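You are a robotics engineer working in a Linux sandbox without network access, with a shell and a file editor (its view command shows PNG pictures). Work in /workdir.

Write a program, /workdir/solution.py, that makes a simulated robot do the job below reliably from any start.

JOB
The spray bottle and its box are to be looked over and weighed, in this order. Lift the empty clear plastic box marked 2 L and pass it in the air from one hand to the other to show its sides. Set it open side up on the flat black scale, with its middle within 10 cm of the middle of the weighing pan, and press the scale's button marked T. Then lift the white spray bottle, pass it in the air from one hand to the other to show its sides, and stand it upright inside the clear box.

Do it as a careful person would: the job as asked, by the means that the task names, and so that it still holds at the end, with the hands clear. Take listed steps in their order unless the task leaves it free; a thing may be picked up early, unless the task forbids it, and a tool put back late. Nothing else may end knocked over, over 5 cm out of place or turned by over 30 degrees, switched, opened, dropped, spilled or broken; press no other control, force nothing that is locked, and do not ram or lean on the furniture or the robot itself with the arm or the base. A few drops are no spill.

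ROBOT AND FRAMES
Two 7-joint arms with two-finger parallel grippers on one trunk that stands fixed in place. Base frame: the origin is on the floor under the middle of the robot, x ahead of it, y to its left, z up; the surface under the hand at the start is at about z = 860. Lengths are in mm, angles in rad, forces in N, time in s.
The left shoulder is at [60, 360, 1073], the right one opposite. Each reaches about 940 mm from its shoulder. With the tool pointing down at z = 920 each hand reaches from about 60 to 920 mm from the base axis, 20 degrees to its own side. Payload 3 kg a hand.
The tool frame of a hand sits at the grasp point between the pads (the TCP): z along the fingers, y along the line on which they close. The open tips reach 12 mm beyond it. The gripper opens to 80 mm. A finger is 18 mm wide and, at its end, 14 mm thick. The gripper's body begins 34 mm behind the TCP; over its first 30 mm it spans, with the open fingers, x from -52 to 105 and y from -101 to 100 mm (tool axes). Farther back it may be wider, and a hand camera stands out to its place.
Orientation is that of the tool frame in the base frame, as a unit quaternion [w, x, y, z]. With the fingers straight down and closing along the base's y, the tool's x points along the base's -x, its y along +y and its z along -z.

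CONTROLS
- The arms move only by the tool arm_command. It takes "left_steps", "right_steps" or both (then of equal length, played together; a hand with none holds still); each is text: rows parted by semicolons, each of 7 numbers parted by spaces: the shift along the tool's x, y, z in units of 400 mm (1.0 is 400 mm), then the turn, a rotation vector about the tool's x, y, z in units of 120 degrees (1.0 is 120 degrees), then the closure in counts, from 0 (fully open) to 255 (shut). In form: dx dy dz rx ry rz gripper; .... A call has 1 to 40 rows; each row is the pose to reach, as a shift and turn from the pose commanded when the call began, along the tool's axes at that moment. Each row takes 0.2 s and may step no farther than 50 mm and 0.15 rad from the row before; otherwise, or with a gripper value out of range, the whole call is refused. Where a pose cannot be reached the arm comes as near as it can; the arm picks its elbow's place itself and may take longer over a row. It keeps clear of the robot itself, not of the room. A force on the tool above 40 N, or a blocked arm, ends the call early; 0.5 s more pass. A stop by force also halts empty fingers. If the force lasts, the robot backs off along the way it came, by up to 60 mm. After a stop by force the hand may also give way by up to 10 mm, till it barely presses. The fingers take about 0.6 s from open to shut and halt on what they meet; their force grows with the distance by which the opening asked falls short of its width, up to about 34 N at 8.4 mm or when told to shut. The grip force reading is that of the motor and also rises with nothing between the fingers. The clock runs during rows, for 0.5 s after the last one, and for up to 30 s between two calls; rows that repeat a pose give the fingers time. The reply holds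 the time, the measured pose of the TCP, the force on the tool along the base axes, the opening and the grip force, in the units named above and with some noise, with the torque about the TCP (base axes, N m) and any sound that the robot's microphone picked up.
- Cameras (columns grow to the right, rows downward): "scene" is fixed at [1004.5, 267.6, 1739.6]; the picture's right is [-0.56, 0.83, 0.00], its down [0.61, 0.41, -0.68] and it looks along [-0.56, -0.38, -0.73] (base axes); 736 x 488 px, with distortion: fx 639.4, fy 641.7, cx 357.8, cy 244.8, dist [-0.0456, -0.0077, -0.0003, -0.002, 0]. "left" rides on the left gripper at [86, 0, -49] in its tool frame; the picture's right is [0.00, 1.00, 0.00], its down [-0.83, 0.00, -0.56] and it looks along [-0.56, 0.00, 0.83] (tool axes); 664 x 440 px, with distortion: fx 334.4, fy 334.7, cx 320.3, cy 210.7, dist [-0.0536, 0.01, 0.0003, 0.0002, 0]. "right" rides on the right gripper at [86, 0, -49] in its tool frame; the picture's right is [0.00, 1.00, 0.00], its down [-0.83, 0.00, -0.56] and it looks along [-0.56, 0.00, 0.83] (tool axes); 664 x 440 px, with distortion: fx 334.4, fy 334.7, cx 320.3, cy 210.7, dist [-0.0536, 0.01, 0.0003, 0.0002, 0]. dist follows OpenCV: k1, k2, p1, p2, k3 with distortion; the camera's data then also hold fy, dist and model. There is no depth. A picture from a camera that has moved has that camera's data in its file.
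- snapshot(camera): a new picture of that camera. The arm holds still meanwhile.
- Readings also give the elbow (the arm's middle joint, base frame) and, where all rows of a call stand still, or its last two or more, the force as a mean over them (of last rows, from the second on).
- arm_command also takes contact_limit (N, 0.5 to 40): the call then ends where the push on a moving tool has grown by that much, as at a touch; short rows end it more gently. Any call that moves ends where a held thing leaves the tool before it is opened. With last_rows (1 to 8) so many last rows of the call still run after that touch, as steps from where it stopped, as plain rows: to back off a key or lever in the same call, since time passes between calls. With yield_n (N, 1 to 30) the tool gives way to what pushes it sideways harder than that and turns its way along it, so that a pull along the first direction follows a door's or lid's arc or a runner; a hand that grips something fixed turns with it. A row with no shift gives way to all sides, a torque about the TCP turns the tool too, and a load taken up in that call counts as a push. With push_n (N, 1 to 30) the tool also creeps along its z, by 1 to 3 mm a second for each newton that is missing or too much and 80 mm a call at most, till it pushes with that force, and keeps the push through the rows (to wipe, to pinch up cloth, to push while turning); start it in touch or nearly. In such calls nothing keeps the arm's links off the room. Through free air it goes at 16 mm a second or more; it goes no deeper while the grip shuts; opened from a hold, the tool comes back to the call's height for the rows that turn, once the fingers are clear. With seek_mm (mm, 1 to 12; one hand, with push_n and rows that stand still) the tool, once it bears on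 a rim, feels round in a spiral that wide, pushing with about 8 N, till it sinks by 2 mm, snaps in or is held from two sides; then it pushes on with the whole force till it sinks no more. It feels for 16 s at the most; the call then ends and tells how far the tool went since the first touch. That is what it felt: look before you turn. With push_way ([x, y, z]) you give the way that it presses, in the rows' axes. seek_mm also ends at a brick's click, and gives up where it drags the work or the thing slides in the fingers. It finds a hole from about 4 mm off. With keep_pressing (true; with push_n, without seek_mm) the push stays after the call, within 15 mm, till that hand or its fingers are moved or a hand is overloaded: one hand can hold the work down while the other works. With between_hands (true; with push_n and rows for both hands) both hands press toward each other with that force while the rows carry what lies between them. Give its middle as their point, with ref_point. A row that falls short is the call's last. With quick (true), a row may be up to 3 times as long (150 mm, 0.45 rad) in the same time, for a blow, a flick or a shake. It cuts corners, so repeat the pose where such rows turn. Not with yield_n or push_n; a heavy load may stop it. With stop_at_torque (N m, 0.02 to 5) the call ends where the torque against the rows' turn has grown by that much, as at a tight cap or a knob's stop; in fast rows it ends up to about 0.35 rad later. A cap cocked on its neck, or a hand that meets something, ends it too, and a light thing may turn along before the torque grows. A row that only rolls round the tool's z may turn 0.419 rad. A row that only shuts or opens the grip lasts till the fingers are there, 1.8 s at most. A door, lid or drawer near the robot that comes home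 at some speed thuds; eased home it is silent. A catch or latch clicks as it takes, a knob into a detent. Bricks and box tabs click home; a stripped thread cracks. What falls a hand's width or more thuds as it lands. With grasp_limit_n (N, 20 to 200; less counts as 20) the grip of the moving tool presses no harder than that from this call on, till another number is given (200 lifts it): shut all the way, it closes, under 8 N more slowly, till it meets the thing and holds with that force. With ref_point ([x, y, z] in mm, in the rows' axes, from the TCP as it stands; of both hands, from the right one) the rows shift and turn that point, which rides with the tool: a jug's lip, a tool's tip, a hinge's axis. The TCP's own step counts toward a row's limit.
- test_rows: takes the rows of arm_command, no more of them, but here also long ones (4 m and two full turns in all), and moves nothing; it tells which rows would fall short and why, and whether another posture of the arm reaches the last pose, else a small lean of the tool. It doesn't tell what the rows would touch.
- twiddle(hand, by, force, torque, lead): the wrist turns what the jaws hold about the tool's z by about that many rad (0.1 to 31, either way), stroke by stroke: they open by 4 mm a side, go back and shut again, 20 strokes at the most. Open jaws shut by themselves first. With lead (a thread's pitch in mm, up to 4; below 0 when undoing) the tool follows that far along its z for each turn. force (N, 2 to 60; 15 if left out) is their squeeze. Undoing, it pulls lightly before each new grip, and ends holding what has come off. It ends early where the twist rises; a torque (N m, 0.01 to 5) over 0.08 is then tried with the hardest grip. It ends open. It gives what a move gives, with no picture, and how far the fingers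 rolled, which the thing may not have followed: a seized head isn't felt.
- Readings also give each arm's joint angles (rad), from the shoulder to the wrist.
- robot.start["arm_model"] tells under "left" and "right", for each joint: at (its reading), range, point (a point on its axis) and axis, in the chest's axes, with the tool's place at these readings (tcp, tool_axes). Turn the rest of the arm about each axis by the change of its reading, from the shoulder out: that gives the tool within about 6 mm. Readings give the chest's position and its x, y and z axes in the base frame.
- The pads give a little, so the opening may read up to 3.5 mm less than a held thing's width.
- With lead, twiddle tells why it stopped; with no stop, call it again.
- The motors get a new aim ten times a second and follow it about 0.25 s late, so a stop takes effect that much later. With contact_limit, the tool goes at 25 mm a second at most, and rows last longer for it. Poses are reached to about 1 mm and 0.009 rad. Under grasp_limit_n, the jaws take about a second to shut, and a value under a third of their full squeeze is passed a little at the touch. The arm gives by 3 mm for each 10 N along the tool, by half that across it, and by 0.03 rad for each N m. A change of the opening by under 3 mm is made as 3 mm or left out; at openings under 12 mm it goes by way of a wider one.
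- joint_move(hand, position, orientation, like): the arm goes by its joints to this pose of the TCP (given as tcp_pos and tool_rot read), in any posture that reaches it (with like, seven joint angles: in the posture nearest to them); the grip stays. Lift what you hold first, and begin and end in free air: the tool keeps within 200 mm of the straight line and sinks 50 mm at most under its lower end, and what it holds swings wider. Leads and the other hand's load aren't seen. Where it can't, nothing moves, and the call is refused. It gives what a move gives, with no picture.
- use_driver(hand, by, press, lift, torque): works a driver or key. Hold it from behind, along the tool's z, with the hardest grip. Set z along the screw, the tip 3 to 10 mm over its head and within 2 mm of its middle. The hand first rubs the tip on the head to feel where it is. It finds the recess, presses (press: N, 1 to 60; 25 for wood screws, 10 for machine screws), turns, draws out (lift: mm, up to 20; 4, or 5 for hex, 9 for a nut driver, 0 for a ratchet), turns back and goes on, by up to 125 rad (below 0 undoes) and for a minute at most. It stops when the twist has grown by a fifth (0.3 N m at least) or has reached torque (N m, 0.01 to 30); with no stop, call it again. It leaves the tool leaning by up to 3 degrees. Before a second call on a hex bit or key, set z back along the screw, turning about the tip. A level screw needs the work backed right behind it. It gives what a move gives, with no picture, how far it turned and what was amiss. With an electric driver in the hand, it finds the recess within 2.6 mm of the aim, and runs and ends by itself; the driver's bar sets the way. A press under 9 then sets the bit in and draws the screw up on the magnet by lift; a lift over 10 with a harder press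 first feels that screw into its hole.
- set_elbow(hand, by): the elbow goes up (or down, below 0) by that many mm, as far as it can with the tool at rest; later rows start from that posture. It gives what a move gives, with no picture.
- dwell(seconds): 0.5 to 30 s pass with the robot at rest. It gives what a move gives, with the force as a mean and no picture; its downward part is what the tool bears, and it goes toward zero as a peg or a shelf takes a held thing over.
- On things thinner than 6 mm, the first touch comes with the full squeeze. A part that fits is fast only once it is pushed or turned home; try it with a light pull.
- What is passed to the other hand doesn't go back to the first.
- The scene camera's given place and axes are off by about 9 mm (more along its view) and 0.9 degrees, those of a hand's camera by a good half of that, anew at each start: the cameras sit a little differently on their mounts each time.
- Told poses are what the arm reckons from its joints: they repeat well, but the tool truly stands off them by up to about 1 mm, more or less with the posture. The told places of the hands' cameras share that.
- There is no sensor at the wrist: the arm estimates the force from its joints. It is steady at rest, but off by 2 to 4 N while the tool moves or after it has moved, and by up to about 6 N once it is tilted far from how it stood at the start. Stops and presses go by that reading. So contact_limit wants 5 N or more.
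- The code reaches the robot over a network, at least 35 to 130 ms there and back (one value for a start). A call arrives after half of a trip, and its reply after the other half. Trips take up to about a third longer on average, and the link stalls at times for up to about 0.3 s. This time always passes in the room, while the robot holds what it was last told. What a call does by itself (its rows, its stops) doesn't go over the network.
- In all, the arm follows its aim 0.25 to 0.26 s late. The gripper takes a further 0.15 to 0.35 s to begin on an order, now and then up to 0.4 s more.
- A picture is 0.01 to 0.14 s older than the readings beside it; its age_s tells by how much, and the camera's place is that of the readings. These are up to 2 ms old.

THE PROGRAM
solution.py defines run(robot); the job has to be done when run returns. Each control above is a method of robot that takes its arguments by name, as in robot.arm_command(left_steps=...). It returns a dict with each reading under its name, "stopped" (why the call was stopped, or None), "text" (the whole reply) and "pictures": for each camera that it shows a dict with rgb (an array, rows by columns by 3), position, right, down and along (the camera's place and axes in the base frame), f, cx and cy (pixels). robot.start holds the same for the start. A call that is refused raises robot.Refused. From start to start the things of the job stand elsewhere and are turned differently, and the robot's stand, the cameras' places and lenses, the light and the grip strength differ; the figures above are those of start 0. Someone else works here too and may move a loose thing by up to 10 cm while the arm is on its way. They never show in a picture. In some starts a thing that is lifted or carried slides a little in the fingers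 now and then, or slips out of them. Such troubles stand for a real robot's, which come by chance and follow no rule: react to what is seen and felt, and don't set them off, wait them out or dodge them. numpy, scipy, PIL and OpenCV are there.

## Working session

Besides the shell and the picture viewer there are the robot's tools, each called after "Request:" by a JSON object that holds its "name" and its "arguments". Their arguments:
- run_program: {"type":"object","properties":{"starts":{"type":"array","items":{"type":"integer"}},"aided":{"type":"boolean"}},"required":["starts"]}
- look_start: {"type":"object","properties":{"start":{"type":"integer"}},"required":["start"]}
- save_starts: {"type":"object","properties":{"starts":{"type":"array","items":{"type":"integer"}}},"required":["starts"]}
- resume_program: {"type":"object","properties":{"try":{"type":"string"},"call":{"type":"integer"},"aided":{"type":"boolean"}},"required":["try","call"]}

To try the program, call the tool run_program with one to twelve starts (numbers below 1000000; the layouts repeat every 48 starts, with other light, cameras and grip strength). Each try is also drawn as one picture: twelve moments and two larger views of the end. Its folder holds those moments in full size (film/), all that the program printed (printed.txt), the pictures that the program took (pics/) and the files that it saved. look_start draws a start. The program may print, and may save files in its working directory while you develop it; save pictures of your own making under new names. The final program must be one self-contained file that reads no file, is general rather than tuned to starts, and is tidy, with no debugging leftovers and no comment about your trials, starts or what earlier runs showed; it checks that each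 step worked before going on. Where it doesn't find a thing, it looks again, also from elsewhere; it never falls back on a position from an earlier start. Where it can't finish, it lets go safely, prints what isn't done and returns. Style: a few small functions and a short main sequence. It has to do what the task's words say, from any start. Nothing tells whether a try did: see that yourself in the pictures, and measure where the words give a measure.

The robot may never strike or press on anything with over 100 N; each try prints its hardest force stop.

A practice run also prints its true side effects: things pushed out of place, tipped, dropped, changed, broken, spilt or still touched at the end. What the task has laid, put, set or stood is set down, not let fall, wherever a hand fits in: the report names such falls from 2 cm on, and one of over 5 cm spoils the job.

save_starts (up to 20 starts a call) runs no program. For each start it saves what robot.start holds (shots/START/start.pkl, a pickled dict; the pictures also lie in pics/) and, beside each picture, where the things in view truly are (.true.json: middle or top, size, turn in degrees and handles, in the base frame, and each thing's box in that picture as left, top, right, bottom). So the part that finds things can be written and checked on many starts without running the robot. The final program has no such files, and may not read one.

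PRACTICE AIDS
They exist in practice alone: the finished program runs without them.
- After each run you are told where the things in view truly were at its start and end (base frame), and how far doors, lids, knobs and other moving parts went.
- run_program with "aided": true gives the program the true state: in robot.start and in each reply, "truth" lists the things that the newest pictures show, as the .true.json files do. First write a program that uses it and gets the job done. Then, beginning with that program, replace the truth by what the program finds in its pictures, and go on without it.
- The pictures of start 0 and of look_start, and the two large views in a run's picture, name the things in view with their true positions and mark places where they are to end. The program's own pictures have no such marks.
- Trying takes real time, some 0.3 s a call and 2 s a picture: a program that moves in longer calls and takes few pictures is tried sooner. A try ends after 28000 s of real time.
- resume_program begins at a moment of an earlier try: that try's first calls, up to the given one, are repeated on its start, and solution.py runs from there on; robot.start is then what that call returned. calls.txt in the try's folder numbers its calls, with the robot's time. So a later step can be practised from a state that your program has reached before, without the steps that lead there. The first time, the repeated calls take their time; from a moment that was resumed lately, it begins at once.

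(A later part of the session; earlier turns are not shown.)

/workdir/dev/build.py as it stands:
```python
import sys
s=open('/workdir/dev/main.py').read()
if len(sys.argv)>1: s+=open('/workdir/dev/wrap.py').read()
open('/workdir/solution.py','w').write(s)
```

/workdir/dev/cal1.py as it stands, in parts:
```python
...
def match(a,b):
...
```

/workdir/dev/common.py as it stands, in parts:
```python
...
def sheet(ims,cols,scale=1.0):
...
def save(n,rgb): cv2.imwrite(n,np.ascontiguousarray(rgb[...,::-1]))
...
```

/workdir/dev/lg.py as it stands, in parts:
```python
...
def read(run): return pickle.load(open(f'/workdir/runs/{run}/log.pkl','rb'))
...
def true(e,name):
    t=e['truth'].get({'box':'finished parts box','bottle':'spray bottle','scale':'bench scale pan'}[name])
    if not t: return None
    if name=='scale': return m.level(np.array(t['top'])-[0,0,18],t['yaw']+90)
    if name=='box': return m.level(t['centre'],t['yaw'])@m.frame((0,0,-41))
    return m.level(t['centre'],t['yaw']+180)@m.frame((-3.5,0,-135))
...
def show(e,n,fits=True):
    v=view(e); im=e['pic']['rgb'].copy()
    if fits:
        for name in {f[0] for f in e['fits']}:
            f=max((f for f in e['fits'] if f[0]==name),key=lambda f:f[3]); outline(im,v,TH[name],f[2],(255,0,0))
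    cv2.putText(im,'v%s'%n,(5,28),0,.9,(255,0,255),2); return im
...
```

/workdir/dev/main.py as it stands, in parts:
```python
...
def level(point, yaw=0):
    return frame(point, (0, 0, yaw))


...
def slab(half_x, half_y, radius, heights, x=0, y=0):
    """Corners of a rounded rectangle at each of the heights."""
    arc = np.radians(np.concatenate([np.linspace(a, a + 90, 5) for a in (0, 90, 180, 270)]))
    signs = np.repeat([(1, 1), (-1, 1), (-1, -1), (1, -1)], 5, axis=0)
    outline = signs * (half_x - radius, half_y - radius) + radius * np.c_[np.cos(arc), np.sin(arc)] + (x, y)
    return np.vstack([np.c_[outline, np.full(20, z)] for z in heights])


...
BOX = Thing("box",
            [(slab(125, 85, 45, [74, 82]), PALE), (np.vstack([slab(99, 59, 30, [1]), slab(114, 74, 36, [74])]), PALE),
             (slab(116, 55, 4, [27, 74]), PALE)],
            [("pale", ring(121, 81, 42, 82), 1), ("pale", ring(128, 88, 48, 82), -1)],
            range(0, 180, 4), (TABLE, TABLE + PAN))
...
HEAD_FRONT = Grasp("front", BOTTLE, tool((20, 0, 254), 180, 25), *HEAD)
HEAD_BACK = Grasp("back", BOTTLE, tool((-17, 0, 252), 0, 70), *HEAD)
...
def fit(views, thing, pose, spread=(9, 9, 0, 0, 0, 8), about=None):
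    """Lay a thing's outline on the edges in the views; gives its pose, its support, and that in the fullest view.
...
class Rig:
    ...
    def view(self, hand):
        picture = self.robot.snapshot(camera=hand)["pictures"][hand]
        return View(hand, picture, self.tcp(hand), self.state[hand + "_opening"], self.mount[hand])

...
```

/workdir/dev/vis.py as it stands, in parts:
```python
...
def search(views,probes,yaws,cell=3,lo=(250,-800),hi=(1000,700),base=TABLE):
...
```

Request:
{"name": "run_program", "arguments": {"starts": [77,90,95,63,51,56], "aided": true}}

```text
start 77: the program ran to its end; ended at 212 s after 102 calls; force stops 0; side effects: none; picture: runs/014_start77/film.png
truly, at the start (base frame, mm): finished parts box middle [557.0, 76.0, 901.0], turned -75.0 degrees; bench scale pan top [833.0, -200.0, 878.0], turned -90.0 degrees; bench scale tare button middle [729.0, -255.0, 879.0], slid to -0.0 (shut 0.0, open 2.0); spray bottle middle [648.0, -291.0, 995.0], turned -82.0 degrees; tray top [557.0, 76.0, 864.0], turned -75.0 degrees; spray bottle trigger middle [642.0, -254.0, 1085.0], turned to -0.0 degrees (shut 0.0, open 20.0); thick printed peg middle [705.0, 55.0, 875.0], turned -90.0 degrees; printed peg middle [720.0, 105.0, 875.0], turned -90.0 degrees; printed hook middle [731.0, -16.0, 864.0], turned -140.0 degrees; index card middle [730.0, 235.0, 861.0], turned -94.0 degrees; printed hook middle [801.0, 71.0, 864.0], turned -65.0 degrees; printed test cube middle [810.0, -35.0, 870.0], turned -75.0 degrees; printed base plate middle [835.0, 215.0, 866.0], turned -86.0 degrees; index card middle [735.0, 385.0, 861.0], turned -87.0 degrees; washer middle [955.0, -5.0, 875.0], turned -90.0 degrees; mug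 middle [1000.0, 190.0, 907.0], turned -60.0 degrees
truly, at the end (base frame, mm): finished parts box middle [840.0, -171.0, 919.0], turned -55.0 degrees; bench scale pan top [833.0, -200.0, 878.0], turned -90.0 degrees; bench scale tare button middle [729.0, -255.0, 879.0], slid to -0.0 (shut 0.0, open 2.0); spray bottle middle [826.0, -160.0, 1017.0], turned 134.0 degrees; tray top [840.0, -171.0, 882.0], turned -55.0 degrees
truly, parts that move: bench scale tare button slides from 0 (shut) to 2 (open) mm: -0 at the start, -0 to 2 on the way, -0 at the end; spray bottle trigger turns from 0 (shut) to 20 (open) degrees: -0 at the start, -0 to -0 on the way, -0 at the end; print head slides from 0 (shut) to 100 (open) mm: 90 at the start, 90 to 90 on the way, 90 at the end; printer spool turns from 0 (shut) to 360 (open) degrees: -0 at the start, -0 to -0 on the way, -0 at the end; printer file button slides from 0 (shut) to 2 (open) mm: -0 at the start, -0 to -0 on the way, -0 at the end; printer heat button slides from 0 (shut) to 2 (open) mm: -0 at the start, -0 to -0 on the way, -0 at the end; printer print button slides from 0 (shut) to 2 (open) mm: -0 at the start, -0 to -0 on the way, -0 at the end; print bed slides from -32 (shut) to 32 (open) mm: 0 at the start, 0 to 0 on the way, 0 at the end

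start 90: the program ran to its end; ended at 249 s after 115 calls; force stops 0; side effects: none; picture: runs/014_start90/film.png
truly, at the start (base frame, mm): finished parts box middle [537.0, 294.0, 901.0], turned 156.0 degrees; bench scale pan top [833.0, -200.0, 878.0], turned -90.0 degrees; bench scale tare button middle [729.0, -255.0, 879.0], slid to -0.0 (shut 0.0, open 2.0); spray bottle middle [588.0, 80.0, 995.0], turned -133.0 degrees; tray top [537.0, 294.0, 864.0], turned 156.0 degrees; spray bottle trigger middle [613.0, 107.0, 1085.0], turned to -0.0 degrees (shut 0.0, open 20.0); filament scrap middle [733.0, -328.0, 861.0], turned -60.0 degrees; index card middle [730.0, 235.0, 861.0], turned -94.0 degrees; bench scale middle [815.0, -200.0, 869.0], turned -90.0 degrees; printed hook middle [731.0, -16.0, 864.0], turned -140.0 degrees; index card middle [735.0, 385.0, 861.0], turned -87.0 degrees; printed peg middle [720.0, 105.0, 875.0], turned -90.0 degrees; thick printed peg middle [705.0, 55.0, 875.0], turned -90.0 degrees; printed test cube middle [810.0, -35.0, 870.0], turned -75.0 degrees
truly, at the end (base frame, mm): finished parts box middle [837.0, -170.0, 919.0], turned 125.0 degrees; bench scale pan top [833.0, -200.0, 878.0], turned -90.0 degrees; bench scale tare button middle [729.0, -255.0, 879.0], slid to -0.0 (shut 0.0, open 2.0); spray bottle middle [827.0, -155.0, 1017.0], turned 134.0 degrees; tray top [837.0, -170.0, 882.0], turned 125.0 degrees
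truly, parts that move: bench scale tare button slides from 0 (shut) to 2 (open) mm: -0 at the start, -0 to 1.5 on the way, -0 at the end; spray bottle trigger turns from 0 (shut) to 20 (open) degrees: -0 at the start, -0 to -0 on the way, -0 at the end; print head slides from 0 (shut) to 100 (open) mm: 90 at the start, 90 to 90 on the way, 90 at the end; printer power switch turns from -11 (shut) to 11 (open) degrees: -11 at the start, -11 to -11 on the way, -11 at the end; print bed slides from -32 (shut) to 32 (open) mm: 0 at the start, 0 to 0 on the way, 0 at the end; printer carriage slides from -55 (shut) to 30 (open) mm: 0 at the start, 0 to 0 on the way, 0 at the end; printer spool turns from 0 (shut) to 360 (open) degrees: -0 at the start, -0 to -0 on the way, -0 at the end; printer file button slides from 0 (shut) to 2 (open) mm: -0 at the start, -0 to -0 on the way, -0 at the end

start 95: the program ran to its end; ended at 220 s after 101 calls; force stops 0; side effects: none; picture: runs/014_start95/film.png
truly, at the start (base frame, mm): finished parts box middle [418.0, 280.0, 901.0], turned -177.0 degrees; bench scale pan top [733.0, -150.0, 878.0], turned -90.0 degrees; bench scale tare button middle [629.0, -205.0, 879.0], slid to -0.0 (shut 0.0, open 2.0); spray bottle middle [365.0, 83.0, 995.0], turned -40.0 degrees; tray top [418.0, 280.0, 864.0], turned -177.0 degrees; bench scale middle [715.0, -150.0, 869.0], turned -90.0 degrees; spray bottle trigger middle [337.0, 106.0, 1085.0], turned to -0.0 degrees (shut 0.0, open 20.0); printed test cube middle [710.0, 15.0, 870.0], turned -75.0 degrees; printed hook middle [631.0, 34.0, 864.0], turned -140.0 degrees; index card middle [630.0, 285.0, 861.0], turned -94.0 degrees; filament scrap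 middle [633.0, -278.0, 861.0], turned -60.0 degrees; lid middle [1010.0, -110.0, 1070.0], turned -90.0 degrees; index card middle [635.0, 435.0, 861.0], turned -87.0 degrees; print head middle [841.0, -452.0, 1080.0], slid to 90.0 (shut 0.0, open 100.0); printed peg middle [620.0, 155.0, 875.0], turned -90.0 degrees; printed base plate middle [735.0, 265.0, 866.0], turned -86.0 degrees
truly, at the end (base frame, mm): finished parts box middle [739.0, -120.0, 919.0], turned -54.0 degrees; bench scale pan top [733.0, -150.0, 878.0], turned -90.0 degrees; bench scale tare button middle [629.0, -205.0, 879.0], slid to -0.0 (shut 0.0, open 2.0); spray bottle middle [730.0, -106.0, 1017.0], turned 134.0 degrees; tray top [739.0, -120.0, 882.0], turned -54.0 degrees; spray bottle trigger middle [756.0, -132.0, 1107.0], turned to -0.0 degrees (shut 0.0, open 20.0)
truly, parts that move: bench scale tare button slides from 0 (shut) to 2 (open) mm: -0 at the start, -0 to 1.2 on the way, -0 at the end; spray bottle trigger turns from 0 (shut) to 20 (open) degrees: -0 at the start, -0 to -0 on the way, -0 at the end; print head slides from 0 (shut) to 100 (open) mm: 90 at the start, 90 to 90 on the way, 90 at the end; printer file button slides from 0 (shut) to 2 (open) mm: -0 at the start, -0 to -0 on the way, -0 at the end; printer spool turns from 0 (shut) to 360 (open) degrees: -0 at the start, -0 to -0 on the way, -0 at the end; printer heat button slides from 0 (shut) to 2 (open) mm: -0 at the start, -0 to -0 on the way, -0 at the end; printer print button slides from 0 (shut) to 2 (open) mm: -0 at the start, -0 to -0 on the way, -0 at the end; printer power switch turns from -11 (shut) to 11 (open) degrees: -11 at the start, -11 to -11 on the way, -11 at the end

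start 63: the program ran to its end; ended at 238 s after 113 calls; force stops 0; side effects: none; picture: runs/014_start63/film.png
truly, at the start (base frame, mm): finished parts box middle [543.0, 239.0, 901.0], turned -64.0 degrees; bench scale pan top [833.0, -200.0, 878.0], turned -90.0 degrees; bench scale tare button middle [729.0, -255.0, 879.0], slid to -0.0 (shut 0.0, open 2.0); spray bottle middle [614.0, -272.0, 995.0], turned 88.0 degrees; tray top [543.0, 239.0, 864.0], turned -64.0 degrees; spray bottle trigger middle [613.0, -308.0, 1085.0], turned to -0.0 degrees (shut 0.0, open 20.0); printed peg middle [720.0, 105.0, 875.0], turned -90.0 degrees; thick printed peg middle [705.0, 55.0, 875.0], turned -90.0 degrees; index card middle [730.0, 235.0, 861.0], turned -94.0 degrees; printed hook middle [731.0, -16.0, 864.0], turned -140.0 degrees; printed hook middle [801.0, 71.0, 864.0], turned -65.0 degrees; printed base plate middle [835.0, 215.0, 866.0], turned -86.0 degrees; index card middle [735.0, 385.0, 861.0], turned -87.0 degrees; printed test cube middle [810.0, -35.0, 870.0], turned -75.0 degrees
truly, at the end (base frame, mm): finished parts box middle [840.0, -172.0, 919.0], turned -55.0 degrees; bench scale pan top [833.0, -200.0, 878.0], turned -90.0 degrees; bench scale tare button middle [729.0, -255.0, 879.0], slid to -0.0 (shut 0.0, open 2.0); spray bottle middle [830.0, -160.0, 1017.0], turned 134.0 degrees; tray top [840.0, -172.0, 882.0], turned -55.0 degrees
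truly, parts that move: bench scale tare button slides from 0 (shut) to 2 (open) mm: -0 at the start, -0 to 1.4 on the way, -0 at the end; spray bottle trigger turns from 0 (shut) to 20 (open) degrees: -0 at the start, -0 to -0 on the way, -0 at the end; print head slides from 0 (shut) to 100 (open) mm: 90 at the start, 90 to 90 on the way, 90 at the end; printer file button slides from 0 (shut) to 2 (open) mm: -0 at the start, -0 to -0 on the way, -0 at the end; printer heat button slides from 0 (shut) to 2 (open) mm: -0 at the start, -0 to -0 on the way, -0 at the end; printer print button slides from 0 (shut) to 2 (open) mm: -0 at the start, -0 to -0 on the way, -0 at the end; printer power switch turns from -11 (shut) to 11 (open) degrees: -11 at the start, -11 to -11 on the way, -11 at the end; print bed slides from -32 (shut) to 32 (open) mm: 0 at the start, 0 to 0 on the way, 0 at the end

start 51: the program ran to its end; ended at 221 s after 101 calls; force stops 0; side effects: none; picture: runs/014_start51/film.png
truly, at the start (base frame, mm): finished parts box middle [450.0, 278.0, 901.0], turned -80.0 degrees; bench scale pan top [733.0, -150.0, 878.0], turned -90.0 degrees; bench scale tare button middle [629.0, -205.0, 879.0], slid to -0.0 (shut 0.0, open 2.0); spray bottle middle [413.0, -261.0, 995.0], turned -170.0 degrees; tray top [450.0, 278.0, 864.0], turned -80.0 degrees; spray bottle trigger middle [450.0, -254.0, 1085.0], turned to -0.0 degrees (shut 0.0, open 20.0); printed peg middle [620.0, 155.0, 875.0], turned -90.0 degrees; thick printed peg middle [605.0, 105.0, 875.0], turned -90.0 degrees; printed hook middle [701.0, 121.0, 864.0], turned -65.0 degrees; index card middle [630.0, 285.0, 861.0], turned -94.0 degrees; printed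 base plate middle [735.0, 265.0, 866.0], turned -86.0 degrees; print head middle [841.0, -451.0, 1080.0], slid to 90.0 (shut 0.0, open 100.0); printed hook middle [631.0, 34.0, 864.0], turned -140.0 degrees; printed test cube middle [710.0, 15.0, 870.0], turned -75.0 degrees; filament scrap middle [633.0, -278.0, 861.0], turned -60.0 degrees; printer spool middle [908.0, -450.0, 1138.0], turned to -0.0 degrees (shut 0.0, open 360.0)
truly, at the end (base frame, mm): finished parts box middle [741.0, -121.0, 919.0], turned -54.0 degrees; bench scale pan top [733.0, -150.0, 878.0], turned -90.0 degrees; bench scale tare button middle [629.0, -205.0, 879.0], slid to -0.0 (shut 0.0, open 2.0); spray bottle middle [732.0, -109.0, 1017.0], turned 134.0 degrees; tray top [741.0, -121.0, 882.0], turned -54.0 degrees; spray bottle trigger middle [758.0, -136.0, 1107.0], turned to -0.0 degrees (shut 0.0, open 20.0)
truly, parts that move: bench scale tare button slides from 0 (shut) to 2 (open) mm: -0 at the start, -0 to 1.3 on the way, -0 at the end; spray bottle trigger turns from 0 (shut) to 20 (open) degrees: -0 at the start, -0 to -0 on the way, -0 at the end; print head slides from 0 (shut) to 100 (open) mm: 90 at the start, 90 to 90 on the way, 90 at the end; printer spool turns from 0 (shut) to 360 (open) degrees: -0 at the start, -0 to -0 on the way, -0 at the end; printer file button slides from 0 (shut) to 2 (open) mm: -0 at the start, -0 to -0 on the way, -0 at the end; printer heat button slides from 0 (shut) to 2 (open) mm: -0 at the start, -0 to -0 on the way, -0 at the end; printer power switch turns from -11 (shut) to 11 (open) degrees: -11 at the start, -11 to -11 on the way, -11 at the end; print bed slides from -32 (shut) to 32 (open) mm: 0 at the start, 0 to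 0 on the way, 0 at the end

start 56: the program ran to its end; ended at 223 s after 102 calls; force stops 0; side effects: none; picture: runs/014_start56/film.png
truly, at the start (base frame, mm): finished parts box middle [473.0, 191.0, 901.0], turned 173.0 degrees; bench scale pan top [783.0, -100.0, 878.0], turned -90.0 degrees; bench scale tare button middle [679.0, -155.0, 879.0], slid to -0.0 (shut 0.0, open 2.0); spray bottle middle [567.0, 8.0, 995.0], turned 2.0 degrees; tray top [473.0, 191.0, 864.0], turned 173.0 degrees; spray bottle trigger middle [530.0, 7.0, 1085.0], turned to -0.0 degrees (shut 0.0, open 20.0); printed peg middle [670.0, 205.0, 875.0], turned -90.0 degrees; thick printed peg middle [655.0, 155.0, 875.0], turned -90.0 degrees; index card middle [680.0, 335.0, 861.0], turned -94.0 degrees; printed hook middle [681.0, 84.0, 864.0], turned -140.0 degrees; printed hook middle [751.0, 171.0, 864.0], turned -65.0 degrees; filament scrap middle [683.0, -228.0, 861.0], turned -60.0 degrees; printed base plate middle [785.0, 315.0, 866.0], turned -86.0 degrees; printed test cube middle [760.0, 65.0, 870.0], turned -75.0 degrees; index card middle [685.0, 485.0, 861.0], turned -87.0 degrees; bench scale middle [765.0, -100.0, 869.0], turned -90.0 degrees
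truly, at the end (base frame, mm): finished parts box middle [788.0, -69.0, 919.0], turned -55.0 degrees; bench scale pan top [783.0, -100.0, 878.0], turned -90.0 degrees; bench scale tare button middle [679.0, -155.0, 879.0], slid to -0.0 (shut 0.0, open 2.0); spray bottle middle [779.0, -54.0, 1017.0], turned 134.0 degrees; tray top [788.0, -69.0, 882.0], turned -55.0 degrees
truly, parts that move: bench scale tare button slides from 0 (shut) to 2 (open) mm: -0 at the start, -0 to 1.5 on the way, -0 at the end; spray bottle trigger turns from 0 (shut) to 20 (open) degrees: -0 at the start, -0 to -0 on the way, -0 at the end; print head slides from 0 (shut) to 100 (open) mm: 90 at the start, 90 to 90 on the way, 90 at the end; printer spool turns from 0 (shut) to 360 (open) degrees: -0 at the start, -0 to -0 on the way, -0 at the end; printer power switch turns from -11 (shut) to 11 (open) degrees: -11 at the start, -11 to -11 on the way, -11 at the end; printer print button slides from 0 (shut) to 2 (open) mm: -0 at the start, -0 to -0 on the way, -0 at the end; printer heat button slides from 0 (shut) to 2 (open) mm: -0 at the start, -0 to -0 on the way, -0 at the end; printer file button slides from 0 (shut) to 2 (open) mm: -0 at the start, -0 to -0 on the way, -0 at the end
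```

```bash
cd /workdir
cat > dev/stat.py <<'E'
import sys,glob,re,collections,numpy as np
rows=collections.defaultdict(list)
for pre in sys.argv[1:]:
  for f in sorted(glob.glob(f'/workdir/runs/{pre}*/printed.txt')):
    step='';cnt=collections.Counter(); tag=f.split('/')[-2]; last=None
    for l in open(f):
        if l.startswith('STEP'): step=l.split()[1]; cnt.clear()
        elif l.startswith('FIT'):
            w=l.split(); key=(step,w[2])
            if (w[1],w[2])!=last: cnt[key]+=1
            last=(w[1],w[2])
            q=float(re.search(r' q(-?[\d.]+)/',l).group(1)); e=re.search(r'ERR \[(.*)\]',l)
            e=np.abs([float(x) for x in e.group(1).split()]).max() if e else 0
            rows[key+(cnt[key],)].append((q,e,tag))
        elif re.match('Trouble|Not done|Could|Traceback',l) or (l.startswith('DETECT') and step!='survey'): print(tag,step,l[:150].rstrip())
        elif l.startswith('  ') and re.search(r'stopped|short',l) and 'TOUCH' not in l and l[2] in 'lr': print(tag,step,l[:200].rstrip())
for k,v in rows.items():
    lo=min(v); hi=max(v,key=lambda x:x[1])
    print('%-12s %-6s #%d n%2d qmed %.2f qmin %.2f(%s) emax %.1f(%s)'%(*k,len(v),np.median([x[0] for x in v]),lo[0],lo[2].split('start')[1],hi[1],hi[2].split('start')[1]))
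E
python3 dev/stat.py 014; sed -n '/STEP pass_box/,/STEP set_box/p' runs/014_start90/printed.txt | cut -c1-170 | head -16;  sed -n '/STEP pass_bottle/,$p' runs/014_start63/printed.txt | cut -c1-170
```

```text
014_start63 pass_box DETECT v14 box None ['0.17/0.06', '0.14/0.04', '0.19/0.08', '0.14/0.04', '0.14/0.03', '0.08/0.01', '0.42/0.03', '0.19/0.02', '0.15/0.05'] true [577.0,
014_start63 pass_box DETECT v15 box (577 165 860 y116 t0.0) ['0.65/0.65', '0.22/0.22', '0.19/0.19', '0.00/0.00', '0.41/0.41', '0.26/0.26', '0.23/0.23', '0.00/0.00'] true [
014_start90 pass_box DETECT v14 box None ['0.03/0.01', '0.12/0.07', '0.15/0.10', '0.06/0.04', '0.07/0.06', '0.35/0.05', '0.24/0.03', '0.16/0.02', '0.07/0.01'] true [547.0,
014_start90 pass_box DETECT v15 box (545 217 860 y156 t0.0) ['0.67/0.67', '0.23/0.23', '0.24/0.24', '0.00/0.00', '0.57/0.57', '0.32/0.28', '0.25/0.25', '0.26/0.26'] true [
clear_way    bottle #1 n 6 qmed 0.79 qmin 0.75(63) emax 2.1(77)
clear_way    bottle #2 n 6 qmed 0.81 qmin 0.70(63) emax 2.0(77)
clear_way    bottle #3 n 6 qmed 0.71 qmin 0.48(63) emax 1.9(63)
clear_way    bottle #4 n 6 qmed 0.81 qmin 0.70(63) emax 2.3(51)
pass_box     box    #1 n 6 qmed 0.68 qmin 0.58(90) emax 2.6(51)
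pass_box     box    #2 n 6 qmed 0.54 qmin 0.43(51) emax 4.4(77)
pass_box     box    #3 n 6 qmed 0.40 qmin 0.03(90) emax 87.0(63)
pass_box     box    #4 n 6 qmed 0.64 qmin 0.60(63) emax 2.4(51)
set_box      scale  #1 n 6 qmed 0.76 qmin 0.73(51) emax 4.9(56)
set_box      box    #1 n 6 qmed 0.54 qmin 0.49(63) emax 3.4(95)
set_box      box    #2 n 6 qmed 0.64 qmin 0.62(90) emax 2.6(56)
press_tare   scale  #1 n 6 qmed 0.46 qmin 0.44(51) emax 4.8(51)
press_tare   scale  #2 n 6 qmed 0.49 qmin 0.46(95) emax 3.9(77)
pass_bottle  bottle #1 n 6 qmed 0.70 qmin 0.69(56) emax 2.8(51)
pass_bottle  bottle #2 n 6 qmed 0.73 qmin 0.69(56) emax 3.0(51)
pass_bottle  bottle #3 n 6 qmed 0.69 qmin 0.67(56) emax 3.8(51)
pass_bottle  bottle #4 n 6 qmed 0.54 qmin 0.49(63) emax 1.9(95)
stand_bottle box    #1 n 6 qmed 0.72 qmin 0.69(56) emax 3.6(51)
stand_bottle bottle #1 n 6 qmed 0.70 qmin 0.68(63) emax 2.3(90)
stand_bottle box    #2 n 6 qmed 0.62 qmin 0.59(56) emax 2.8(51)
stand_bottle bottle #2 n 6 qmed 0.71 qmin 0.66(56) emax 3.6(63)
check_end    bottle #1 n 6 qmed 0.64 qmin 0.61(77) emax 2.9(51)
pass_box     box    #5 n 2 qmed 0.50 qmin 0.50(63) emax 3.9(90)
pass_box     box    #6 n 2 qmed 0.41 qmin 0.35(63) emax 4.6(90)
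pass_box     box    #7 n 2 qmed 0.64 qmin 0.61(63) emax 1.7(90)
STEP pass_box
  l 69.4 [ 406  353 1270] e1/0.4 Fz 1.0 op 80.0 q -0.3 -0.8 0.1 2.3 0.2 1.4 1.0  
FIT v12 box (535 294 860 y156 t0.0) -> (535 294 860 y157 t0.0) q0.58/0.49 true [537.0, 294.0, 901.0] y156.0 t0 ERR [-1.8  0.4  0. ]
  l 72.2 [ 406  352 1037] e1/0.2 Fz 1.4 op 80.0 q -0.2 -0.7 0.2 2.9 0.3 0.8 0.9  
FIT v13 box (535 294 860 y157 t0.0) -> (533 293 860 y156 t0.0) q0.55/0.39 true [537.0, 294.0, 901.0] y156.0 t0 ERR [-3.6 -0.5 -0. ]
  l 74.3 [419 346 974] e1/0.2 Fz 1.7 op 80.0 q -0.2 -0.5 0.2 2.9 0.4 0.6 0.9  
FIT v14 box (533 293 860 y156 t0.0) -> (524 302 860 y163 t0.0) q0.03/0.01 true [547.0, 216.0, 901.0] y156.0 t0 ERR [-23.5  85.6  -0. ]
DETECT v14 box None ['0.03/0.01', '0.12/0.07', '0.15/0.10', '0.06/0.04', '0.07/0.06', '0.35/0.05', '0.24/0.03', '0.16/0.02', '0.07/0.01'] true [547.0, 216.0, 901.0] y156.
  l 78.2 [419 346 974] e1/0.2 Fz 1.0 op 80.0 q -0.2 -0.5 0.2 2.9 0.4 0.6 0.9  
  l 80.6 [ 398  356 1092] e1/0.2 Fz 0.3 op 80.0 q -0.2 -0.8 0.2 2.8 0.3 1.0 0.9  
  l 83.0 [ 398  356 1271] e1/0.2 Fz 0.7 op 80.0 q -0.2 -0.8 0.1 2.3 0.2 1.5 1.0  
  l 86.4 [ 440  370 1300] e0/0.4 Fz 1.2 op 80.0 q 0.0 -0.5 -0.0 2.0 -0.0 1.7 -0.0  
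  l 88.4 [ 490  294 1320] e0/0.3 Fz 0.0 op 80.0 q 0.1 -0.1 0.1 1.5 0.0 2.0 0.1  
DETECT v15 box (545 217 860 y156 t0.0) ['0.67/0.67', '0.23/0.23', '0.24/0.24', '0.00/0.00', '0.57/0.57', '0.32/0.28', '0.25/0.25', '0.26/0.26'] true [547.0, 216.0, 901.0]
  l 93.5 [ 416  276 1270] e1/0.5 Fz 0.8 op 80.0 q -0.1 -0.7 0.2 2.3 0.2 1.4 1.2  
FIT v16 box (545 217 860 y156 t0.0) -> (545 216 860 y155 t0.0) q0.64/0.54 true [547.0, 216.0, 901.0] y156.0 t0 ERR [-1.8  0.   0. ]
STEP pass_bottle
  r 166.0 [ 550 -663 1269] e2/0.1 Fz -2.4 op 79.7 q 0.0 0.2 -0.9 1.4 0.6 1.8 -2.0  
FIT v25 bottle (577 -597 860 y-111 t0.0) -> (577 -595 860 y-110 t0.0) q0.70/0.52 true [574.0, -599.0, 995.0] y70.0 t0 ERR [ 1.4  0.3 -0. ]
  r 167.9 [ 551 -662 1221] e2/0.2 Fz -3.6 op 79.7 q 0.1 0.2 -0.9 1.5 0.5 1.7 -2.0  
FIT v26 bottle (577 -595 860 y-110 t0.0) -> (577 -595 860 y-110 t0.0) q0.72/0.58 true [574.0, -599.0, 995.0] y70.0 t0 ERR [ 1.5  0.5 -0. ]
  r 169.9 [ 561 -637 1163] e2/0.1 Fz -1.3 op 79.7 q 0.1 0.1 -0.8 1.7 0.5 1.5 -2.0  
FIT v27 bottle (577 -595 860 y-110 t0.0) -> (576 -595 860 y-110 t0.0) q0.70/0.56 true [574.0, -599.0, 995.0] y70.0 t0 ERR [ 1.3  0.4 -0. ]
  r 173.1 [ 569 -613 1113] e1/0.3 Fz -1.9 op 79.7 q 0.2 0.1 -0.8 1.9 0.5 1.4 -2.0 14 
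  r 175.2 [ 569 -613 1113] e1/0.3 Fz -1.3 op 23.9 q 0.2 0.1 -0.8 1.9 0.5 1.4 -2.0  
  r 177.4 [ 569 -614 1153] e1/0.3 Fz -10.2 op 23.9 q 0.2 0.1 -0.8 1.8 0.5 1.4 -2.0  
  r 179.6 [ 569 -614 1213] e1/0.0 Fz -11.2 op 23.9 q 0.1 0.1 -0.8 1.6 0.5 1.6 -1.9  
  r 184.5 [ 546 -107 1213] e2/0.3 Fz -11.7 op 23.9 q 0.6 -0.2 -0.3 2.0 0.4 1.2 -1.3  
  r 185.3 [ 546  -99 1213] e2/0.4 Fz -10.1 op 23.9 q 0.6 -0.1 -0.3 1.9 0.4 1.2 -1.3  
  l 188.3 [ 388   76 1298] e2/0.5 Fz -0.8 op 79.9 q 0.4 -0.7 0.2 2.2 0.3 1.1 -0.3  
FIT v28 bottle (545 -79 959 y-90 t0.3) -> (545 -81 960 y-90 t0.3) q0.49/0.49 true [545.0, -84.0, 1095.0] y90.0 t0 ERR [ 0.3 -0.8  0.2]
  l 191.7 [ 547   19 1243] e1/0.4 Fz -1.5 op 79.9 q 0.9 -0.1 -0.5 2.1 1.3 1.1 -1.8  
  l 195.9 [ 548  -65 1212] e2/0.4 Fz -0.6 op 79.9 q 0.9 0.0 -0.4 2.0 1.4 1.0 -1.9 14 
  l 197.9 [ 546  -66 1213] e2/0.4 Fz -1.0 op 23.9 q 0.9 0.0 -0.4 2.0 1.4 1.0 -1.9  
  r 199.8 [ 546  -99 1213] e2/0.5 Fz -1.6 op 79.6 q 0.6 -0.1 -0.3 1.9 0.4 1.2 -1.3  
  r 202.2 [ 546 -146 1323] e2/0.4 Fz -3.4 op 79.6 q 0.6 -0.2 -0.3 1.7 0.4 1.5 -1.3  
  r 206.2 [ 440 -369 1300] e1/0.5 Fz -1.9 op 79.6 q 0.2 -0.5 -0.2 2.0 -0.1 1.7 0.1  
STEP stand_bottle
  l 208.2 [ 549  -67 1253] e2/0.5 Fz -9.0 op 23.9 q 0.9 -0.0 -0.4 1.9 1.4 1.0 -1.8  
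  l 210.3 [ 545   36 1252] e1/0.2 Fz -9.4 op 23.9 q 0.8 -0.2 -0.5 2.1 1.3 1.1 -1.8  
  r 213.1 [ 699 -320 1291] e1/0.3 Fz -2.8 op 79.6 q 0.2 0.2 -0.3 1.3 0.2 1.5 -0.9  
FIT v29 box (839 -172 878 y124 t0.0) -> (841 -173 878 y125 t0.0) q0.74/0.74 true [840.0, -172.0, 919.0] y-55.0 t0 ERR [ 0.8 -1.4 -0. ]
  l 217.2 [ 819 -145 1250] e2/0.2 Fz -11.5 op 23.9 q 0.8 1.0 -0.6 0.7 1.2 0.5 -0.8  
FIT v30 bottle (830 -158 998 y-47 t0.2) -> (831 -158 998 y-47 t0.3) q0.68/0.68 true [831.0, -159.0, 1132.0] y133.0 t0 ERR [ 2.1 -0.6  0.7]
FIT v30 box (841 -173 878 y125 t0.0) -> (841 -173 878 y125 t0.0) q0.63/0.63 true [840.0, -172.0, 919.0] y-55.0 t0 ERR [ 0.7 -1.3 -0. ]
  l 220.4 [ 820 -147 1168] e4/0.5 Fz -10.1 op 23.9 q 0.8 0.9 -0.4 0.9 1.4 0.3 -1.1  
FIT v31 bottle (833 -159 915 y-47 t0.5) -> (835 -160 914 y-47 t1.1) q0.72/0.72 true [832.0, -160.0, 1050.0] y133.0 t0 ERR [ 3.6 -1.3 -0.9]
  l 223.2 [ 819 -147 1135] e11/0.7 Fz -8.6 op 23.9 q 0.8 1.0 -0.4 0.9 1.5 0.3 -1.2 6 stopped in row 11 (left hand): TOUCH
  l 225.3 [ 819 -147 1135] e0/0.4 Fz -3.6 op 79.9 q 0.8 1.0 -0.4 0.9 1.5 0.3 -1.2  
  l 228.4 [ 749  -72 1183] e1/0.4 Fz -3.3 op 79.9 q 0.9 0.5 -0.4 1.5 1.7 0.3 -1.6  
STEP check_end
  l 230.4 [ 749  -73 1270] e1/0.4 Fz -4.0 op 79.9 q 0.9 0.4 -0.4 1.4 1.3 0.3 -1.2  
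  l 234.6 [ 442  370 1303] e4/0.3 Fz -1.5 op 79.9 q 0.9 -0.6 -0.6 2.0 -0.3 1.8 0.3  
FIT v32 bottle (829 -157 882 y-47 t0.0) -> (830 -157 882 y-49 t0.0) q0.62/0.62 true [830.0, -160.0, 1017.0] y134.0 t0 ERR [ 2.5  0.5 -0. ]
  r 237.6 [ 440 -369 1299] e2/0.5 Fz -2.1 op 79.6 q 0.2 -0.5 -0.1 2.0 -0.1 1.7 0.1  
Done: the bottle stands in the tared box on the scale.
                                                                                                                                                                          
```

View /workdir/runs/014_start77/film.png

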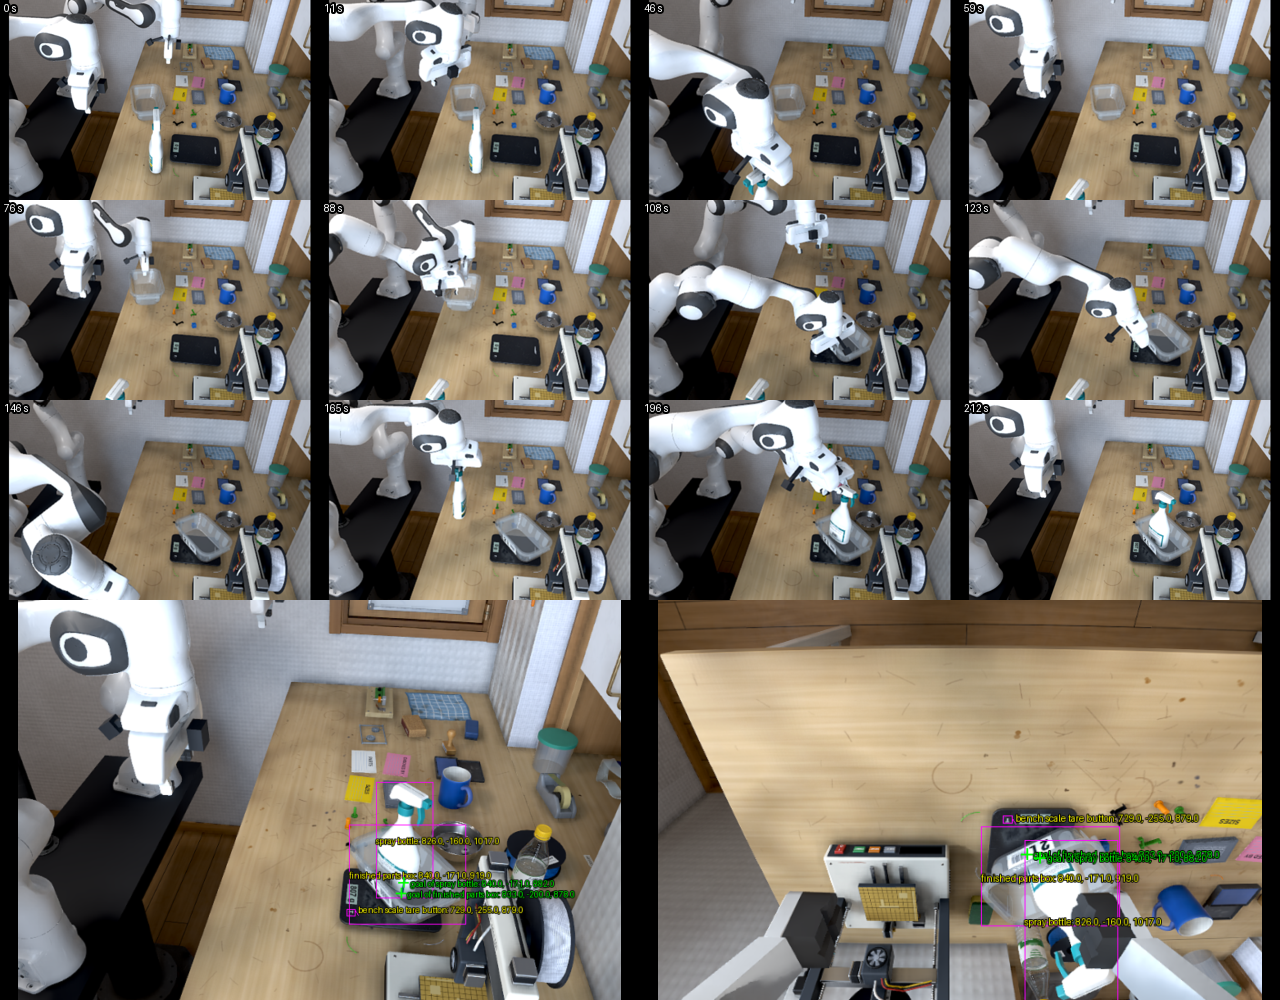

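```bash
cd /workdir && python3 - <<'E'
import sys; sys.path.insert(0,'/workdir/dev')
import lg, main as m, numpy as np
from common import sheet, save
ims=[]
for s in (77,90,95,63,51,56):
    L=lg.read(f'014_start{s}')
    ns=[n for n,e in enumerate(L) if e['step']=='pass_box' and e['hand']=='left' and e['tcp'][2,3]<990]
    n=ns[-1]; ims.append(lg.show(L[n],n)); print(s,n,['%.2f'%f[3] for f in L[n]['fits']])
save('/workdir/out/a.png',sheet(ims,3,.85))
E
```

```text
77 14 ['0.43']
90 18 ['0.48']
95 14 ['0.50']
63 18 ['0.35']
51 14 ['0.44']
56 14 ['0.37']
```

View /workdir/out/a.png

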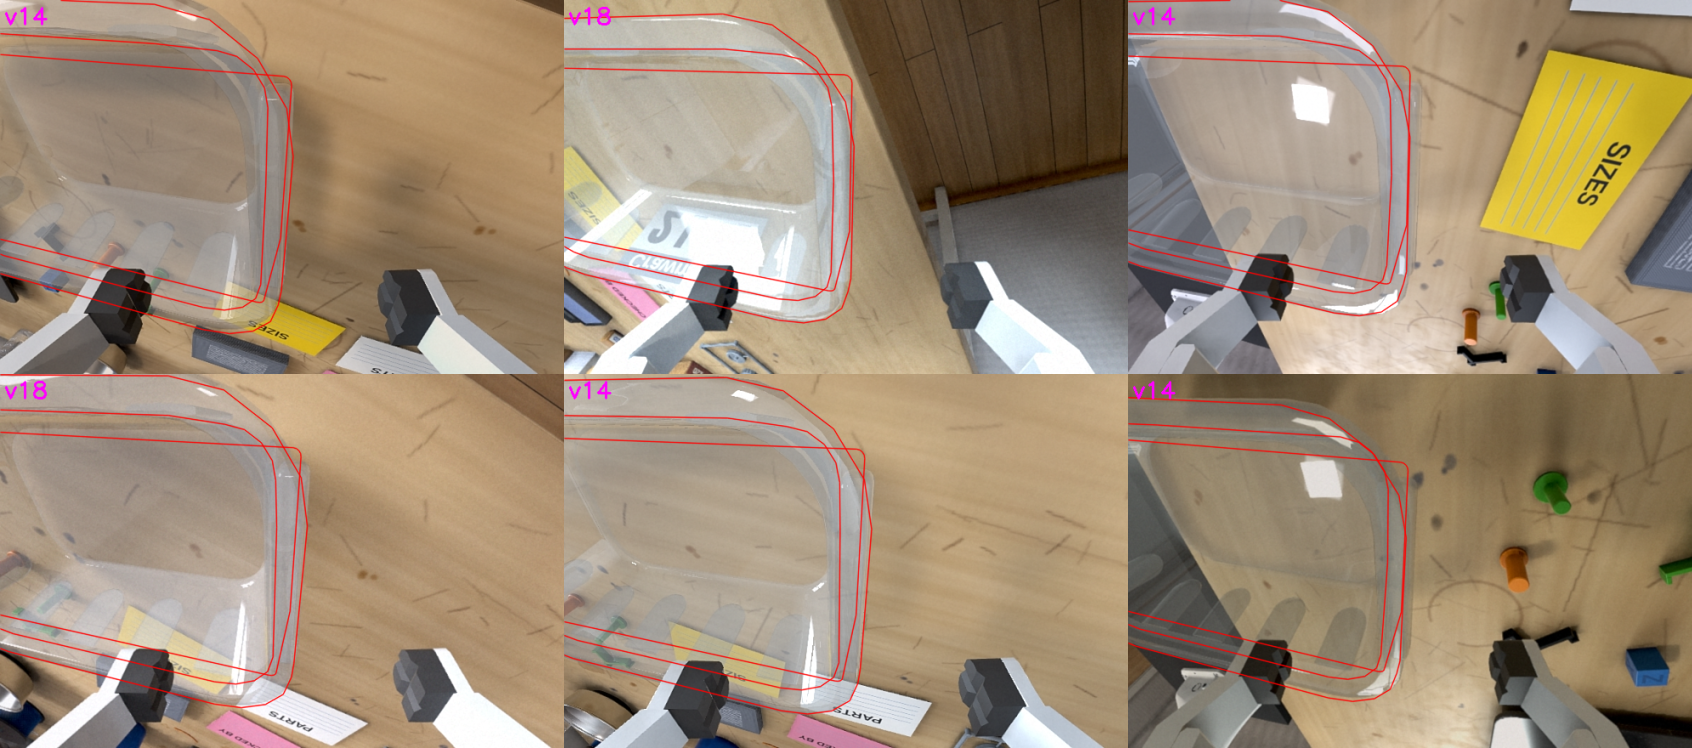

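```bash
cd /workdir && cat > dev/t12.py <<'E'
import sys,time; sys.path.insert(0,'/workdir/dev')
import numpy as np, main as m, lg
from multiprocessing import Pool
np.set_printoptions(suppress=True,precision=2,linewidth=200)
D=[]
for run in ('014_start77','014_start90','014_start95','014_start63','014_start51','014_start56'):
    L=lg.read(run)
    for n,e in enumerate(L):
        f=[f for f in e['fits'] if f[0]=='box']
        if e['step'] in('pass_box','set_box','stand_bottle') and len(f)==1 and f[0][3]>.3 and not f[0][5]:
            z=e['tcp'][2,3]; g=e['step'] if e['step']!='pass_box' else 'near' if z<990 else 'mid' if z<1100 else 'far'
            if g=='stand_bottle' and any(x[0]=='bottle' for x in e['fits']): continue
            D.append((g,lg.view(e),lg.true(e,'box')))
def model(p):
    rx,ry,rr,rz,bx,by,br,tx,ty,tz,tr=p
    return m.BOX._replace(parts=[(m.slab(rx,ry,rr,[rz,82]),m.PALE),(np.vstack([m.slab(bx,by,br,[1]),m.slab(114,74,36,[74])]),m.PALE),(m.slab(tx,ty,tr,[tz,74]),m.PALE)])
def one(a):
    p,i=a; g,v,T=D[i]; F,q,_=m.fit([v],model(p),T@m.level((1.5,-1.5,0),1)); return q,m.norm((F-T)[:2,3])
G=np.array([d[0] for d in D])
if __name__=='__main__':
  with Pool(2) as P:
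    def ev(p,show=False):
        r=np.array(P.map(one,[(p,i) for i in range(len(D))]))
        if show: print(p,{g:('%.2f %.2f e%.1f %.1f'%(r[G==g,0].mean(),r[G==g,0].min(),r[G==g,1].mean(),r[G==g,1].max())) for g in sorted(set(G))},flush=True)
        return r[:,0].mean()-0.03*r[:,1].mean()
    p=np.array([125,85,45,74,99,59,30,116,55,27,4.]); best=ev(p,1); t0=time.time()
    steps=np.array([1,1,3,2,2,2,4,2,3,4,3.])
    for it in range(2):
        for k in (7,8,9,0,1,2,3,4,5,6,10):
            for sg in (1,-1):
                moved=False
                while time.time()-t0<520:
                    c=p.copy(); c[k]+=sg*steps[k]; s=ev(c)
                    if s>best+.001: p,best,moved=c,s,True
                    else: break
                if moved: break
        ev(p,1)
E
OMP_NUM_THREADS=1 OPENBLAS_NUM_THREADS=1 timeout 570 python3 dev/t12.py
```

```text
[125.  85.  45.  74.  99.  59.  30. 116.  55.  27.   4.] {np.str_('far'): '0.65 0.58 e1.8 2.8', np.str_('mid'): '0.53 0.44 e2.5 4.7', np.str_('near'): '0.43 0.35 e1.9 4.8', np.str_('set_box'): '0.64 0.60 e1.4 2.6', np.str_('stand_bottle'): '0.72 0.69 e1.9 3.5'}
[125.  85.  48.  74.  99.  59.  30. 116.  55.  27.   7.] {np.str_('far'): '0.66 0.60 e2.1 3.8', np.str_('mid'): '0.54 0.45 e2.5 4.6', np.str_('near'): '0.47 0.42 e1.9 5.0', np.str_('set_box'): '0.64 0.61 e1.3 2.0', np.str_('stand_bottle'): '0.72 0.70 e2.1 3.8'}
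[126.  85.  48.  74.  99.  61.  30. 116.  46.  27.   7.] {np.str_('far'): '0.66 0.61 e1.6 3.0', np.str_('mid'): '0.56 0.46 e1.9 3.7', np.str_('near'): '0.49 0.45 e2.0 4.6', np.str_('set_box'): '0.64 0.60 e1.4 2.1', np.str_('stand_bottle'): '0.72 0.68 e1.3 2.5'}
```

```bash
cd /workdir && python3 - <<'E'
s=open('dev/main.py').read()
for a,b in (("slab(125, 85, 45, [74, 82])","slab(126, 85, 48, [74, 82])"),("slab(99, 59, 30, [1])","slab(99, 61, 30, [1])"),("slab(116, 55, 4, [27, 74])","slab(116, 46, 7, [27, 74])")):
    assert a in s; s=s.replace(a,b)
open('dev/main.py','w').write(s)
E
python3 dev/build.py dev
```

```text
(no output)
```

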